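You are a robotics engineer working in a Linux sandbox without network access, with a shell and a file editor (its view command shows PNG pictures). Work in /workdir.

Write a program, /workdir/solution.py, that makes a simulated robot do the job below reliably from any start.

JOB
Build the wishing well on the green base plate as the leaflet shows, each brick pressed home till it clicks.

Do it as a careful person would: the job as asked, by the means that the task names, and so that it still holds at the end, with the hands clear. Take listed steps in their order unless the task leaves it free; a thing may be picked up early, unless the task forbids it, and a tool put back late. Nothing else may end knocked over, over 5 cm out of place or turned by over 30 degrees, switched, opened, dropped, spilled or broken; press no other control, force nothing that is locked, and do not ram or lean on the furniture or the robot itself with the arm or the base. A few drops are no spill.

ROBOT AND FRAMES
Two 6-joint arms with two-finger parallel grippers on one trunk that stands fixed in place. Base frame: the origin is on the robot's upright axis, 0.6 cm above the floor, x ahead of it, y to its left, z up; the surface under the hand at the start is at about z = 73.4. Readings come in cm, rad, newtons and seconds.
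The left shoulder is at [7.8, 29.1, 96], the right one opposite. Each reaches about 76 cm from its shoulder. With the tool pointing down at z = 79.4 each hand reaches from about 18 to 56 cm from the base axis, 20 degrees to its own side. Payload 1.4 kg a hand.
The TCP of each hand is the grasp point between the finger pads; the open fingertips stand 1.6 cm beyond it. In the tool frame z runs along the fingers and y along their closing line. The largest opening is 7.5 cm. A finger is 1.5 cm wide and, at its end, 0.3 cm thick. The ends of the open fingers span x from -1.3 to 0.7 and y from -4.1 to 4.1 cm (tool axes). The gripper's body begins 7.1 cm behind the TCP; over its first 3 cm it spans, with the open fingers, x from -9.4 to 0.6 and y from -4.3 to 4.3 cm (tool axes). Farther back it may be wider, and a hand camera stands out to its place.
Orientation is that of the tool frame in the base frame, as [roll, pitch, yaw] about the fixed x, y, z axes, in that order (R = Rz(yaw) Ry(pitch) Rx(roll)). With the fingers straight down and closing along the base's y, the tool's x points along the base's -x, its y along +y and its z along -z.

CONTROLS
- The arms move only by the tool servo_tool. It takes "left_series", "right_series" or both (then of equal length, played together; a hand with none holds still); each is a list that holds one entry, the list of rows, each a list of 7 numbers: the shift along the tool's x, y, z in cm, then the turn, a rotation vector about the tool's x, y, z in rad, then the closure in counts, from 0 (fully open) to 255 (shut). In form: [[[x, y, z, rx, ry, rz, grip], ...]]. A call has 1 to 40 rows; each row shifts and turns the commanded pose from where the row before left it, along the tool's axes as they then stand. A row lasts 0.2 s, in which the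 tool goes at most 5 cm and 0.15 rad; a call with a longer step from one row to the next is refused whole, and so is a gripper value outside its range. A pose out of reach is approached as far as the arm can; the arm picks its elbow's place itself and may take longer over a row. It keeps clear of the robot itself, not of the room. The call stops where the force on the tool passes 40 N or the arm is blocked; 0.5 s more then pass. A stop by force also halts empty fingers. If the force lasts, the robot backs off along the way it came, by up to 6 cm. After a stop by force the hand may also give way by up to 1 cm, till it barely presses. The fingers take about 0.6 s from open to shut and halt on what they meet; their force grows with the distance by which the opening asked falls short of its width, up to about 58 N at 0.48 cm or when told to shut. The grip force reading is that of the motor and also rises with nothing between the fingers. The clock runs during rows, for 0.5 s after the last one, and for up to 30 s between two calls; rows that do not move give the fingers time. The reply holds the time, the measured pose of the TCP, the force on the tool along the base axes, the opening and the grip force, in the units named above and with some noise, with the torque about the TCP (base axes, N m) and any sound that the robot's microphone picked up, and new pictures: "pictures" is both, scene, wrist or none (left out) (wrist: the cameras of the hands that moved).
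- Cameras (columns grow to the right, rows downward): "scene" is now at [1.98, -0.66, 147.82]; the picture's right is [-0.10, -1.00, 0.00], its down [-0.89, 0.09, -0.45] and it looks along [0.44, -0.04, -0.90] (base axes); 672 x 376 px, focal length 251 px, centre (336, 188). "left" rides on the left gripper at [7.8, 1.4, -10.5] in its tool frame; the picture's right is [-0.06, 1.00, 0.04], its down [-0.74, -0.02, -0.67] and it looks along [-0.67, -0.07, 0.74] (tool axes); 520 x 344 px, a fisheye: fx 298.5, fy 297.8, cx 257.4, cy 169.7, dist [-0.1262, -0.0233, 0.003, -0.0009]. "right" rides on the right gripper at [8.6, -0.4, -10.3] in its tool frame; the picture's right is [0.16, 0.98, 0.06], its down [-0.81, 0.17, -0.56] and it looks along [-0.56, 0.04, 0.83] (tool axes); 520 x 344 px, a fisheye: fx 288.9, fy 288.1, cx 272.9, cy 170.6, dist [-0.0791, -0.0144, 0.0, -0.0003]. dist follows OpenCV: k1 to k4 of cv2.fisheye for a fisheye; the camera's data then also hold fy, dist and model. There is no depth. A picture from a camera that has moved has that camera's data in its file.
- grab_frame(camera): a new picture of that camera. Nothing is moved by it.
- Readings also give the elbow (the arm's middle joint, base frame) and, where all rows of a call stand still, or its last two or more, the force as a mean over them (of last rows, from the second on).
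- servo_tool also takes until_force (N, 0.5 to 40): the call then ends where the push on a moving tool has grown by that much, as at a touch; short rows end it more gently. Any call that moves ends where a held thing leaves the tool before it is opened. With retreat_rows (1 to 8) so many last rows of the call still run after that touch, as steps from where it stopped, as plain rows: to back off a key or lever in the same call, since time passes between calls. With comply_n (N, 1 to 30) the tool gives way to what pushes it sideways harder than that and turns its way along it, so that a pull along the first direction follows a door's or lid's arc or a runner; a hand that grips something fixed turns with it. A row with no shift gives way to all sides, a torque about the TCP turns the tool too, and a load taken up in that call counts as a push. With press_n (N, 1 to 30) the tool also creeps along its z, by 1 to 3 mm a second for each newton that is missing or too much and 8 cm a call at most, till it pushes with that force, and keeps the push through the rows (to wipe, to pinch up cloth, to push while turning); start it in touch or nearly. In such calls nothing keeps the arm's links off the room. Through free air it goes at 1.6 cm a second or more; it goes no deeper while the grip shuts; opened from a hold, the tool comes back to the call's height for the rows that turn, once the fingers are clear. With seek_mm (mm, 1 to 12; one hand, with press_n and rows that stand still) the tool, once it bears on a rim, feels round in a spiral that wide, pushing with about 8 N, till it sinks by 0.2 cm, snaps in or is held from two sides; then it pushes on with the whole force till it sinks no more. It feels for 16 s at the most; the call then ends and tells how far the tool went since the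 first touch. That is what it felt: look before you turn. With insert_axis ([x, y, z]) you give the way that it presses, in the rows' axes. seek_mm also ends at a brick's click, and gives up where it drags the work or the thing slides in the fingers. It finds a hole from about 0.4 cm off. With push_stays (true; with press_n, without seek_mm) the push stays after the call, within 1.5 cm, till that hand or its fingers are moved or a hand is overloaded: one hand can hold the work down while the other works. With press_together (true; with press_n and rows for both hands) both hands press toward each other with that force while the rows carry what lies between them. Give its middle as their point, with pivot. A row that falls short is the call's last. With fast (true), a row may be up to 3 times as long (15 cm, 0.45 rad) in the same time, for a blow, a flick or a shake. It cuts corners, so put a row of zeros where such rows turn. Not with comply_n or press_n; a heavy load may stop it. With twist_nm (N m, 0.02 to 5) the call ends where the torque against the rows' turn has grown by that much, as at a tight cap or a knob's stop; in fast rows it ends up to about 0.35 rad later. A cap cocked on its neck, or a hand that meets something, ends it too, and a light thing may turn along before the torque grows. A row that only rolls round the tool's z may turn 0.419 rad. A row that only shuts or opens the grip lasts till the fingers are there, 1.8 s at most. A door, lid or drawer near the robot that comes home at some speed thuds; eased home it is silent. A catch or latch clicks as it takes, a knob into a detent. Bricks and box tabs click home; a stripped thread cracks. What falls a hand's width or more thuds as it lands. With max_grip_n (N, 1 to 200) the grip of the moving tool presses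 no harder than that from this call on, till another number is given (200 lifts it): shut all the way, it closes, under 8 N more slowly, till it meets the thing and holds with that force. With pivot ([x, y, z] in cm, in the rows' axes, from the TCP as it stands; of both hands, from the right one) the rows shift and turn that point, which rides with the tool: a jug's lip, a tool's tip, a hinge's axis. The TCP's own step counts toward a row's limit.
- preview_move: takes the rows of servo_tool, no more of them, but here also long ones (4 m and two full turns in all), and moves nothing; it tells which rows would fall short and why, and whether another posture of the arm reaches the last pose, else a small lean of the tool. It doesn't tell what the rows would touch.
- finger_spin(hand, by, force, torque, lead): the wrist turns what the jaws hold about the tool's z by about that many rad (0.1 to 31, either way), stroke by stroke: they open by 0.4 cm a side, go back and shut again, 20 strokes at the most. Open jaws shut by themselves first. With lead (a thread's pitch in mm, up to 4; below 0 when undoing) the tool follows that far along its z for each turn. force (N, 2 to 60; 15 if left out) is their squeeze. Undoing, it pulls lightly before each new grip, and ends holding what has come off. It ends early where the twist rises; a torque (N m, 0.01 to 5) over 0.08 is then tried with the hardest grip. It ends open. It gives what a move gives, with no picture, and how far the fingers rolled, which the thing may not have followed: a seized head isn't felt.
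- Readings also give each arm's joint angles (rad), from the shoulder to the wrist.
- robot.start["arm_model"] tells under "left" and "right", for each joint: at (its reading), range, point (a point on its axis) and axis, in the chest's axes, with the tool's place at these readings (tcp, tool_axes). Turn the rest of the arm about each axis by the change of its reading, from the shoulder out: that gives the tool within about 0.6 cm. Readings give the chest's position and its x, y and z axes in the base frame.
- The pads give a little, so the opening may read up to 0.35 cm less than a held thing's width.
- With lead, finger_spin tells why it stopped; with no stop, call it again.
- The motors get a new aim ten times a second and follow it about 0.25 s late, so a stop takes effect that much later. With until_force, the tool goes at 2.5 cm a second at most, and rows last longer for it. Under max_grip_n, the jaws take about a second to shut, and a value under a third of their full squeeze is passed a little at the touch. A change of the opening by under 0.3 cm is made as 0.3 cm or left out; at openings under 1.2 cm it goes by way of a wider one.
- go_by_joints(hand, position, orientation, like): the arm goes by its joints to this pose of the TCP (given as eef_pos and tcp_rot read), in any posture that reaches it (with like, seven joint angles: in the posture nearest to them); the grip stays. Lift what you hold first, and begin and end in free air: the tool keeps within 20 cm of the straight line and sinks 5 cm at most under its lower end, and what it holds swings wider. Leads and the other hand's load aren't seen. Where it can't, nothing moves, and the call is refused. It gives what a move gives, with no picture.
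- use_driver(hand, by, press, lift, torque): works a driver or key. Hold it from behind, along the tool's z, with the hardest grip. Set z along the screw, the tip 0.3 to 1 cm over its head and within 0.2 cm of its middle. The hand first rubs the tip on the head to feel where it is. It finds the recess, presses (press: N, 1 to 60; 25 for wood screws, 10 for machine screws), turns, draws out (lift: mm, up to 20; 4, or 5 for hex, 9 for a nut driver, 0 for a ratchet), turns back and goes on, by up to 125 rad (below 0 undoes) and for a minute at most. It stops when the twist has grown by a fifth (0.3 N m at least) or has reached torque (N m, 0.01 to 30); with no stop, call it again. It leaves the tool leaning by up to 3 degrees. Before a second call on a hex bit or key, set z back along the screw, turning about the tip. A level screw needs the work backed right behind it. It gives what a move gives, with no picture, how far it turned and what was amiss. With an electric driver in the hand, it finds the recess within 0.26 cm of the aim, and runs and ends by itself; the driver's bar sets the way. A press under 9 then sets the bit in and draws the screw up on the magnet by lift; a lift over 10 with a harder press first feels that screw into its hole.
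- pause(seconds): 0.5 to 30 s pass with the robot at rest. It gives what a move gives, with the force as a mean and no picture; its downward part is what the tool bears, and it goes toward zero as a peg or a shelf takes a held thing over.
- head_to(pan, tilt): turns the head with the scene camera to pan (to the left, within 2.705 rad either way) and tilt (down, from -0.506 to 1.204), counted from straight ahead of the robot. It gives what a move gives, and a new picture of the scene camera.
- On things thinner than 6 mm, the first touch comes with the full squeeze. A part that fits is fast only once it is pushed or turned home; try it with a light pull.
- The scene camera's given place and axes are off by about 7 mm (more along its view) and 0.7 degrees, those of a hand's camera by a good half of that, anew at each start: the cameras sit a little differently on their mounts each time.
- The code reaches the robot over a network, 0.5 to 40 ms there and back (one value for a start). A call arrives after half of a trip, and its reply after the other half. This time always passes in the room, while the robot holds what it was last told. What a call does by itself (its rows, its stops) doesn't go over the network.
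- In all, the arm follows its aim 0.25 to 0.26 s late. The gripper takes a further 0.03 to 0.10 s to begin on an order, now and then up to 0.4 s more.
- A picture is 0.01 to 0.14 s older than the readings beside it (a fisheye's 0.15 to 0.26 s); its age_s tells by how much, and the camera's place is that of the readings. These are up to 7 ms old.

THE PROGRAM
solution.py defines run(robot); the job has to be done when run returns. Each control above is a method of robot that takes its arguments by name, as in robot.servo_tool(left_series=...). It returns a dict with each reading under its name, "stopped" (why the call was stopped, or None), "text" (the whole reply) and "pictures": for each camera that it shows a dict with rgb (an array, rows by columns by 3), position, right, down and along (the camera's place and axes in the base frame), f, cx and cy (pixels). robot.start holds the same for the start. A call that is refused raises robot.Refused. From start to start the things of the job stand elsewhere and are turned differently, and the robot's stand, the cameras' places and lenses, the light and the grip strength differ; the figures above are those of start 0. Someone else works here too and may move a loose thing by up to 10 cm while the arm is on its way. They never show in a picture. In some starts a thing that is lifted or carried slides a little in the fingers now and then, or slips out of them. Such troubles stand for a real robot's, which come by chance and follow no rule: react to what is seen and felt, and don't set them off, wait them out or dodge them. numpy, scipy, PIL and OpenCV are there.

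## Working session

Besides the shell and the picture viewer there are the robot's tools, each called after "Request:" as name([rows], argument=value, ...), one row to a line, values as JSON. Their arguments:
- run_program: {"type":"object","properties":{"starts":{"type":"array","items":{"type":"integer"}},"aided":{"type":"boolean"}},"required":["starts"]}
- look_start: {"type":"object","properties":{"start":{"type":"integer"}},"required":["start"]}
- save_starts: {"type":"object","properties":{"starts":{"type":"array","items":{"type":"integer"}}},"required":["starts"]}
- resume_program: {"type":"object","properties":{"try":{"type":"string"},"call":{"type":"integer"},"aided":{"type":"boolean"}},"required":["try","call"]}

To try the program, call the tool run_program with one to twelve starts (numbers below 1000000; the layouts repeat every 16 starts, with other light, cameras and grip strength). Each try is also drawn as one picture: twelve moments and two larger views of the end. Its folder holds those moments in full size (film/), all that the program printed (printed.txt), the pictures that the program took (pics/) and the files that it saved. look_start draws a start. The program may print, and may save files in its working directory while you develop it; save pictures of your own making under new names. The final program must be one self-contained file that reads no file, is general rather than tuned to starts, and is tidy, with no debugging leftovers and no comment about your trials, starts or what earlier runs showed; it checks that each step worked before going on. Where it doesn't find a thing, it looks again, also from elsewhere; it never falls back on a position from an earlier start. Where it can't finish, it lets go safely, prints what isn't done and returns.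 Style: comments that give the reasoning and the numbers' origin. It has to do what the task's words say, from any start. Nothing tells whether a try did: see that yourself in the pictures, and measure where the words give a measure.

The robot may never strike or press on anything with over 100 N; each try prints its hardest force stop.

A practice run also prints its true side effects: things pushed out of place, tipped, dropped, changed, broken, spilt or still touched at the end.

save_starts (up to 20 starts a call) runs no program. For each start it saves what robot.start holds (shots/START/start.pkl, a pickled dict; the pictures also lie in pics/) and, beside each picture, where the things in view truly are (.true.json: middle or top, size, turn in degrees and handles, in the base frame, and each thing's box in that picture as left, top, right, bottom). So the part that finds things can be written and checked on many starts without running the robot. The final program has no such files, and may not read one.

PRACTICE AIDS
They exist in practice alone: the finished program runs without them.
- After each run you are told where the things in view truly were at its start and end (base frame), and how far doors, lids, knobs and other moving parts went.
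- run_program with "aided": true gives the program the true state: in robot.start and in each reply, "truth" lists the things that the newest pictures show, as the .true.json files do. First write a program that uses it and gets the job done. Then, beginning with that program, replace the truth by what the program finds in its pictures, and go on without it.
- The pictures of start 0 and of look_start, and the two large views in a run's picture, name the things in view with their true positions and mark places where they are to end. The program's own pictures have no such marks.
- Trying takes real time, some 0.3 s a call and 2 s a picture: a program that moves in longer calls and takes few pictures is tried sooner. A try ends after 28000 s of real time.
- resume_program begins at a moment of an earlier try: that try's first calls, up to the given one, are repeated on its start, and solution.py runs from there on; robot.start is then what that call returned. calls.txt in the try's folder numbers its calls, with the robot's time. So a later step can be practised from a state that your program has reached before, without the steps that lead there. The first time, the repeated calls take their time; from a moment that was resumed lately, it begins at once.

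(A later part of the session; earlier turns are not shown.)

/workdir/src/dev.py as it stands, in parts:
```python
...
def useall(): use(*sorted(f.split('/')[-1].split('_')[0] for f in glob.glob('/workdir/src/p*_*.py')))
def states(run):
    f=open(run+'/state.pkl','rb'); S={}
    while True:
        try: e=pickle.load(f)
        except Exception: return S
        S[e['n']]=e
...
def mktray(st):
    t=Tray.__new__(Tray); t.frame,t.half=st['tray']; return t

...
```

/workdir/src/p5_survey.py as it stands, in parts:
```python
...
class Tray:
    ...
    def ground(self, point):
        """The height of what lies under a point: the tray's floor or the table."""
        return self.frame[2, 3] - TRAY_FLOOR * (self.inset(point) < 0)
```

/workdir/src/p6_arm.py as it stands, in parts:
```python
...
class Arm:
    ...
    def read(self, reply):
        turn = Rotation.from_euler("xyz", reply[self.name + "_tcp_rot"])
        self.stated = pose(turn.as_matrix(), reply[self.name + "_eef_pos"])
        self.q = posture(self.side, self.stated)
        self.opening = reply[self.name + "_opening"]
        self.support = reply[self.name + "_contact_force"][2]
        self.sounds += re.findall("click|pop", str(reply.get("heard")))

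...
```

View /workdir/tmp/m.png

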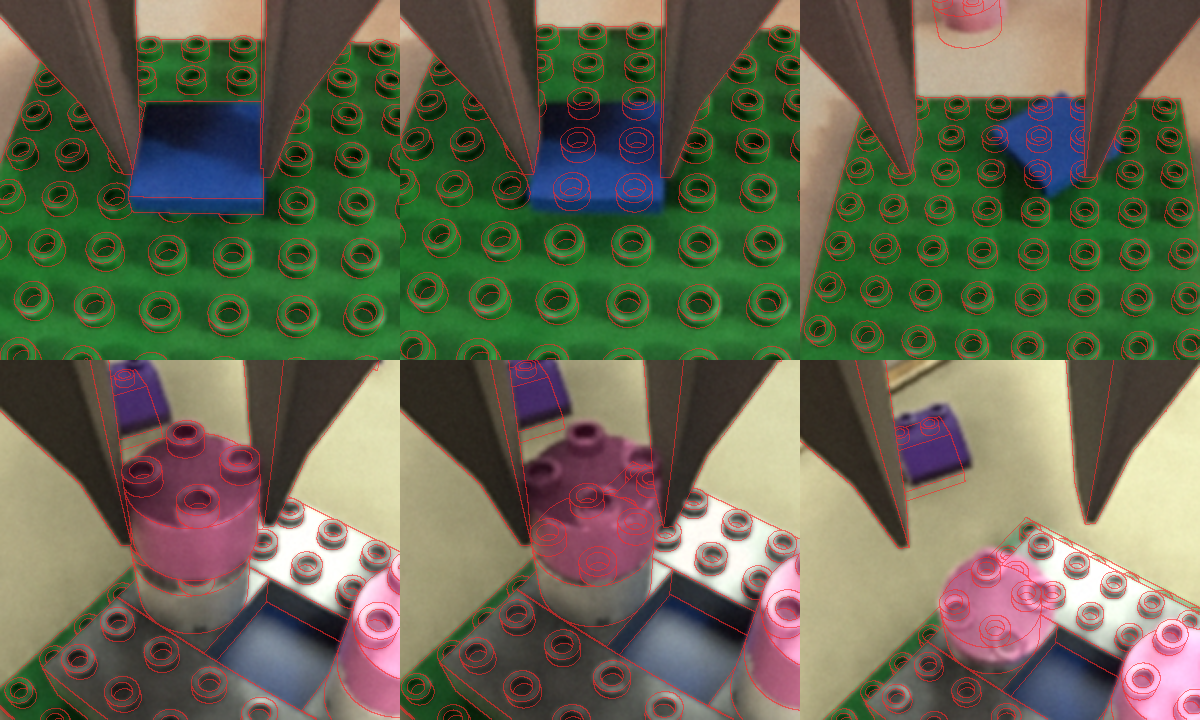

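```bash
cd /workdir && cat > tmp/seats.py <<'E'
import sys,glob,re
for run in sorted(sum([glob.glob('runs/'+a) for a in sys.argv[1:]],[])):
    out=''
    for l in open(run+'/exp.txt'):
        w=l.split()
        if len(w)<2: continue
        k=w[1]
        if k=='STEP': out+=' | '+w[3][:2]+('L' if '2x6' in l else 'S' if 'slope' in l else '')+':'
        elif k=='slide': out+='s'
        elif k=='press': out+='(%s%s)'%(w[2],'c'*l.count('click')+'p'*l.count('pop'))
        elif k=='check': out+='.'
        elif k=='REGRASP': out+='R'
        elif k=='TROUBLE': out+='T%s'%w[0]
        elif k=='set': out+='>'
        elif k=='raked': out+='~'
        elif k=='JAMMED': out+='J'
        elif k=='END': out+=' '+' '.join(w[2:6])
    print(run[5:],out)
E
python tmp/seats.py '024_*' '023_*'
```

```text
023_start10 T34T35T35T35T35 sim 140 s cpu
023_start13 T35T36T37T38T39 sim 146 s cpu
023_start15 T34T35T35T35T35 sim 140 s cpu
023_start2 T35T36T36T36T36 sim 140 s cpu
023_start3 T35T36T36T36T36 sim 138 s cpu
023_start4 T35T36T37T38T39 sim 140 s cpu
023_start7 T35T36T37T38T39 sim 142 s cpu
023_start9 T35T36T36T36T36 sim 135 s cpu
024_start10  | bl:sss.(25c). | grL:s(23).(36).T144.(36).(36).(25c). | grL:s(23).(36).(36).(36).(25c). | gr:ssss(16c). | gr:sssssssss(23).(25c). | wh:(16c). | wh:s(16c). | pi:(16c). | pi:T538 | pi:T555T567 | pi:T592T605T703T715T790T803T878T889 sim 2052 s cpu
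024_start13  | bl:.(25c). | grL:s(23).(36).(36).(25c). | grL:> | grL:s(23).(36).(36).(36).(25c). | gr:sss(16c). | gr:s(16c). | wh:(23). | wh:> | wh:(23c). | pi:(16c). | pi:(23c). | brL:s(23c). | pu:(16c). | puS:s(23).(13). | puS:s(23).(13c). | puS:s(23).(25c). | puS:> | puS:s(23).(13c). | ye:s(16c). sim 1090 s cpu
024_start15  | bl:s.(25c). | grL:ss(23).(36).(36).T146. | grL:s(23).(36).(36).(25c). | gr:ss(16c). | gr:ss(23).(25c). | wh:(16c). | wh:(16c). | pi:(16c). | pi:(23).(36).T460T538T617T696T775T854 sim 2321 s cpu
024_start2  | bl:.(25c). | grL:s(23).(36).(36).(25c). | grL:> | grL:(23).(36).(36).(36).(25c). | gr:sss(23c). | gr:s(23c). | wh:s(16c). | wh:(16c).(25c). | pi:(16c). | pi:> | pi:(23c). | brL:s(23c). | pu:T542 | pu:(23).(13c). | puS:s(16c). | puS:s(23).(13c). | puS:> | puS:(23).(13c). | puS:> | puS:s(23).(25c). | ye:(23).(13c). sim 1225 s cpu
024_start3  | bl:.(25c). | grL:s(23).(36).(36).(36).(25c). | grL:s(23).(36).(36).(25c). | gr:sss(23).(25c). | gr:s(23).(25c). | wh:(23).(25c). | wh:> | wh:s(23).(25ccp). | pi:s(23).(13c). | pi:(23).(13c). | brL:(23).(25c). | pu:T575 | pu:(23).(13c). | puS:ss(23c). | puS:s(23).(13c). | puS:(23).(25c). | puS:> | puS:s(23).(13c). | ye:T849 | ye:> | ye:(23).(36).(36).(13c). sim 1268 s cpu
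024_start4  | bl:sss.R.Rsss.R.(25c). | grL:> | grL:s(23).(36).(36).(36).(25c). | grL:> | grL:s(23).(36).(36).(25c). | gr:s(16c). | gr:ss(16c). | wh:> | wh:(16c). | wh:T489 | wh:T504 | wh:T528 | wh:T535 | wh:T540 sim 952 s cpu
024_start7  | bl:s.(25c). | grL:s(23).(36).(36).(36ccp). | grL:> | grL:s(23).(36).(36).(25c). | gr:s(16c). | gr:> | gr:ssss(16c). | wh:(23).(13c). | wh:(23).(13c). | pi:(23).(13c). | pi:T496 | pi:> | pi:(23).(13c). | brL:T576 | brL:T579 | brL:~ | brL:(23c). | pu:> | pu:(23).(13c). | puS:s(16c). | puS:> | puS:s(23).(13c). | puS:(23).(36).(25c). | puS:~ | puS:> | puS:s(23).(13c). | ye:(16c). sim 1397 s cpu
024_start9  | bl:.T61T146T231T317T403T489 sim 2333 s cpu
```

```bash
cd /workdir && grep -H "SLID" runs/02[014]*/exp.txt | sed 's/runs.//; s/exp.txt://; s/  */ /g' | cut -c1-140 | head -40; grep -H "TROUBLE" runs/02[01]*/exp.txt runs/024_start{2,3,7,10,15}/exp.txt | sed 's/runs.//; s/exp.txt://' | cut -c1-120 | head -70
```

```text
020_start0/238 miss [-1.4 -0.1 3.9| 0.1 0.2 -0.1] raw 3.2 hand [-0.9 -0.1 -1.8|-0.1 -0.0 0.0] m0.53 SLID
020_start11/160 miss [ 1.7 0.3 3.9|-0.4 -0.2 -0.0] raw 3.4 hand [-0.1 0.0 -0.1|-0.1 3.9 0.0] m0.57 SLID
020_start12/ 93 load [ 1.3 0.1 1.7| 0.2 0.1 -0.4] m0.56 SLID
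020_start6/393 miss [-1.8 -0.2 3.9| 0.8 -0.2 -0.0] raw 2.6 hand [ 1.4 0.0 1.3|-0.7 -0.5 0.3] m0.39 SLID
020_start6/619 miss [-2.8 -0.3 3.9| 2.7 -0.3 0.1] raw 1.5 hand [ 0.9 0.0 1.4|-4.9 -0.3 0.8] m0.46 SLID
021_start1/ 50 load [-3.4 0.6 0.4| 1.4 -1.3 0.3] m0.52 SLID
021_start12/ 91 load [ 0.5 0.2 1.8|-0.4 -0.1 -0.1] m0.56 SLID
021_start12/855 miss [ 3.3 -0.6 4.3| 0.6 -0.6 0.5] hand [ 0.4 0.2 -0.4|-0.7 -0.7 -0.2] m0.31 SLID
021_start12/896 load [-1.6 -0.4 4.4| 0.4 -0.7 0.6] m0.51 SLID
021_start14/125 load [ 1.8 0.1 3.0|-0.5 0.2 -0.1] m0.61 SLID
021_start14/206 load [-6.3 0.4 7.1|-0.8 0.8 -1.6] m0.52 SLID
021_start14/701 load [-2.1 0.1 2.9| 0.0 4.5 -0.9] m0.39 SLID
021_start14/868 load [-1.1 4.0 1.5| 0.7 0.1 -0.0] m0.39 SLID
021_start14/939 load [-2.6 -3.8 3.1|-1.0 1.7 -0.4] m0.43 SLID
021_start14/966 load [-0.6 0.2 4.1|-0.8 2.8 -0.7] m0.54 SLID
021_start5/461 load [-1.6 -0.1 5.4| 0.3 1.6 -4.0] m0.37 SLID
021_start5/789 load [-1.1 -3.9 2.5|-1.3 0.1 -0.3] m0.44 SLID
021_start5/889 load [-0.4 0.4 3.9|-1.4 0.8 -0.1] m0.55 SLID
021_start8/780 load [-0.1 3.9 2.2| 1.4 0.9 0.1] m0.45 SLID
021_start8/896 load [-1.0 3.2 4.3| 0.5 0.1 -0.1] m0.46 SLID
024_start2/183 load [-1.6 -0.0 -1.6| 0.2 -0.2 -0.2] m0.45 SLID
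024_start2/781 load [-2.8 -0.1 -1.8| 0.2 -0.0 0.6] m0.40 SLID
024_start3/413 load [-1.3 -0.1 -1.1| 0.5 1.1 -0.7] m0.37 SLID
024_start4/ 50 load [ 0.9 0.4 6.4| 0.1 12.0 -0.8] m0.42 SLID
024_start4/ 88 miss [ 0.6 -0.2 2.5| 0.4 8.4 -0.1] hand [ 4.8 -0.1 0.8|-0.2 9.5 0.1] m0.50 SLID
024_start4/102 miss [-2.1 -0.1 0.3|-0.4 3.1 -0.0] hand [ 4.3 0.1 3.8| 0.9 3.0 0.6] m0.53 SLID
024_start4/126 miss [ 1.6 -0.3 1.7|-0.2 10.5 -0.5] hand [ 1.6 -0.1 3.0| 0.4 11.2 0.4] m0.53 SLID
024_start4/266 load [-0.6 0.0 -1.6| 0.4 0.0 0.7] m0.51 SLID
024_start7/514 load [-0.9 -0.3 -1.7|-0.0 0.5 0.8] m0.39 SLID
024_start7/764 load [ 1.1 0.0 1.2|-0.2 0.2 0.4] m0.44 SLID
024_start7/814 load [-1.4 0.2 -0.9|-0.1 2.6 -0.5] m0.40 SLID
020_start0/893 TROUBLE the fingers came down on something
020_start11/340 TROUBLE the grey 2x6 brick is not on its seat
020_start11/363 TROUBLE the base plate is not where it was
020_start11/369 TROUBLE no hand gets at the seat
020_start11/370 TROUBLE no hand gets at the seat
020_start11/371 TROUBLE no hand gets at the seat
020_start6/950 TROUBLE no hand gets at the pink round brick
020_start6/951 TROUBLE no hand gets at the pink round brick
020_start6/952 TROUBLE no hand gets at the pink round brick
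020_start6/952 TROUBLE no hand gets at the pink round brick
020_start6/952 TROUBLE no hand gets at the pink round brick
020_start6/952 TROUBLE no hand gets at the pink round brick
020_start6/952 TROUBLE no hand gets at the pink round brick
021_start0/131 TROUBLE the right arm stopped (stopped in row 4 (right hand): the force on the tool passed its limit at 4
021_start0/492 TROUBLE the pink round brick is not where it was
021_start0/510 TROUBLE the fingers came down on something
021_start0/516 TROUBLE the left arm stopped (out of reach)
021_start0/523 TROUBLE the left arm stopped (out of reach)
021_start0/984 TROUBLE the yellow round brick does not click
021_start0/1031 TROUBLE the yellow round brick does not click
021_start0/1078 TROUBLE the yellow round brick does not click
021_start0/1125 TROUBLE the yellow round brick does not click
021_start0/1172 TROUBLE the yellow round brick does not click
021_start0/1219 TROUBLE the yellow round brick does not click
021_start1/161 TROUBLE the right arm stopped (stopped in row 5 (right hand): the force on the tool passed its limit at 4
021_start1/176 TROUBLE the grey 2x6 brick is not where it was
021_start1/428 TROUBLE the white round brick is not on its seat
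021_start1/504 TROUBLE the white round brick is not on its seat
021_start1/533 TROUBLE the white round brick is not where it was
021_start11/ 21 TROUBLE the pictures of the base plate disagree
021_start11/ 42 TROUBLE the pictures of the base plate disagree
021_start11/272 TROUBLE the grey 2x6 brick is not on its seat
021_start11/281 TROUBLE the grey 2x6 brick is not where it was
021_start11/290 TROUBLE the grey 2x6 brick is not where it was
021_start11/299 TROUBLE the grey 2x6 brick is not where it was
021_start11/308 TROUBLE the grey 2x6 brick is not where it was
021_start11/317 TROUBLE the grey 2x6 brick is not where it was
021_start12/310 TROUBLE the left arm stopped (out of reach)
021_start12/511 TROUBLE the left arm stopped (out of reach)
021_start12/520 TROUBLE the left arm stopped (out of reach)
021_start12/792 TROUBLE the purple slope is not where it was
021_start14/ 40 TROUBLE the blue tile has moved
021_start14/ 43 TROUBLE the blue tile is not where it was
021_start14/601 TROUBLE the base plate is not where it was
021_start14/920 TROUBLE the purple slope has moved
021_start14/922 TROUBLE the right arm stopped (stopped in row 36 (right hand): the arm was blocked; the commanded pose i
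021_start14/1061 TROUBLE the yellow round brick is not where it was
021_start14/1066 TROUBLE the yellow round brick is not where it was
021_start14/1071 TROUBLE the yellow round brick is not where it was
021_start14/1076 TROUBLE the yellow round brick is not where it was
021_start14/1081 TROUBLE the yellow round brick is not where it was
021_start14/1086 TROUBLE the yellow round brick is not where it was
021_start14/1091 TROUBLE the yellow round brick is not where it was
021_start5/270 TROUBLE the grey 2x2 brick is not where it was
021_start5/535 TROUBLE the pink round brick is not where it was
021_start5/769 TROUBLE the fingers came down on something
021_start5/1032 TROUBLE the yellow round brick does not click
021_start5/1082 TROUBLE the yellow round brick does not click
021_start5/1131 TROUBLE the yellow round brick does not click
021_start5/1182 TROUBLE the yellow round brick does not click
021_start5/1233 TROUBLE the yellow round brick does not click
021_start6/398 TROUBLE the white round brick is not where it was
021_start6/403 TROUBLE the white round brick is not where it was
021_start6/408 TROUBLE the white round brick is not where it was
021_start6/413 TROUBLE the white round brick is not where it was
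021_start6/418 TROUBLE the white round brick is not where it was
021_start6/423 TROUBLE the white round brick is not where it was
021_start6/428 TROUBLE the white round brick is not where it was
021_start8/656 TROUBLE the fingers came down on something
021_start8/711 TROUBLE the fingers came down on something
```

```bash
cd /workdir && export OMP_NUM_THREADS=1 OPENBLAS_NUM_THREADS=1; echo rawz; grep -h "check" runs/024*/exp.txt | sed 's/.*rawz //' | awk '{print $1, $2}' | sort -n | awk '{printf "%s/%s ", $1,$2}' | cut -c1-260; echo; echo match; grep -h "check" runs/024*/exp.txt | sed 's/.*rawz //' | awk '{print $2}' | sort | head -20 | tr '\n' ' '; echo; grep -h "set down" runs/02[14]*/exp.txt | sed 's/.*\[//; s/|.*//' | awk '{printf "%s ", $3}'; echo; cat > tmp/hts.py <<'E'
exec(open('src/dev.py').read()); useall()
for run in sorted(glob.glob('runs/024*')+glob.glob('runs/021*')):
    S=states(run); seen={}
    for n,st in S.items():
        if not st['tray']: continue
        t=mktray(st)
        for k,T in st['stock']: seen.setdefault((k,round(T[2,3],3)),(T[2,3]-t.ground(T[:3,3]),n,k[:6]))
    v=sorted(seen.values()); print(run[5:],np.percentile([x[0] for x in v],[5,50,95]),[('%.1f'%a,n,k) for a,n,k in v if abs(a)>1.3][:7])
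E
python tmp/hts.py
```

```text
rawz
-10.8/m0.32 -4.0/m0.20 -3.4/m0.18 -1.5/m0.78 -1.4/m0.55 -1.4/m0.62 -1.3/m0.72 -1.1/m0.61 -1.1/m0.70 -1.0/m0.58 -1.0/m0.73 -0.9/m0.59 -0.8/m0.54 -0.8/m0.58 -0.8/m0.61 -0.8/m0.63 -0.8/m0.68 -0.8/m0.77 -0.7/m0.61 -0.6/m0.38 -0.6/m0.48 -0.6/m0.59 -0.6/m0.67 -0.6/m

match
m0.18 m0.20 m0.32 m0.36 m0.36 m0.36 m0.37 m0.38 m0.38 m0.38 m0.39 m0.40 m0.40 m0.45 m0.46 m0.47 m0.48 m0.48 m0.48 m0.49 
-2.6 -2.9 -1.7 5.2 4.8 3.8 -0.0 -0.0 2.2 -1.1 -2.5 2.3 -2.0 3.1 -1.5 3.9 -1.4 -2.3 -2.3 -1.8 -2.7 0.1 -2.0 -1.4 -3.2 -0.7 -3.8 -1.1 -3.0 -3.0 -4.1 -2.2 -2.6 -0.2 0.1 -1.6 -0.3 0.5 -0.2 -0.9 -0.9 0.4 
021_start0 [-0.79 -0.11  0.67] []
021_start1 [-0.81 -0.27  0.67] []
021_start11 [-0.65 -0.22  1.08] [('1.3', 299, 'grey 2')]
021_start12 [-0.58 -0.15  0.4 ] []
021_start14 [-0.58 -0.    0.58] []
021_start5 [-0.72 -0.    0.71] []
021_start6 [-0.45 -0.1   0.41] []
021_start8 [-0.62 -0.15  0.32] []
024_start10 [-0.7  -0.24  0.19] [('2.1', 541, 'pink r'), ('2.6', 548, 'pink r')]
024_start13 [-0.67 -0.02  0.24] []
024_start15 [-0.72 -0.24  0.43] [('1.6', 607, 'grey 2'), ('2.2', 594, 'grey 2')]
024_start2 [-0.61 -0.15  0.4 ] []
024_start3 [-0.56 -0.09  0.34] []
024_start4 [-0.71 -0.2   0.23] [('2.0', 355, 'brown ')]
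024_start7 [-0.47 -0.12  0.33] []
024_start9 [-0.73 -0.19  0.29] [('1.7', 479, 'grey 2')]
```

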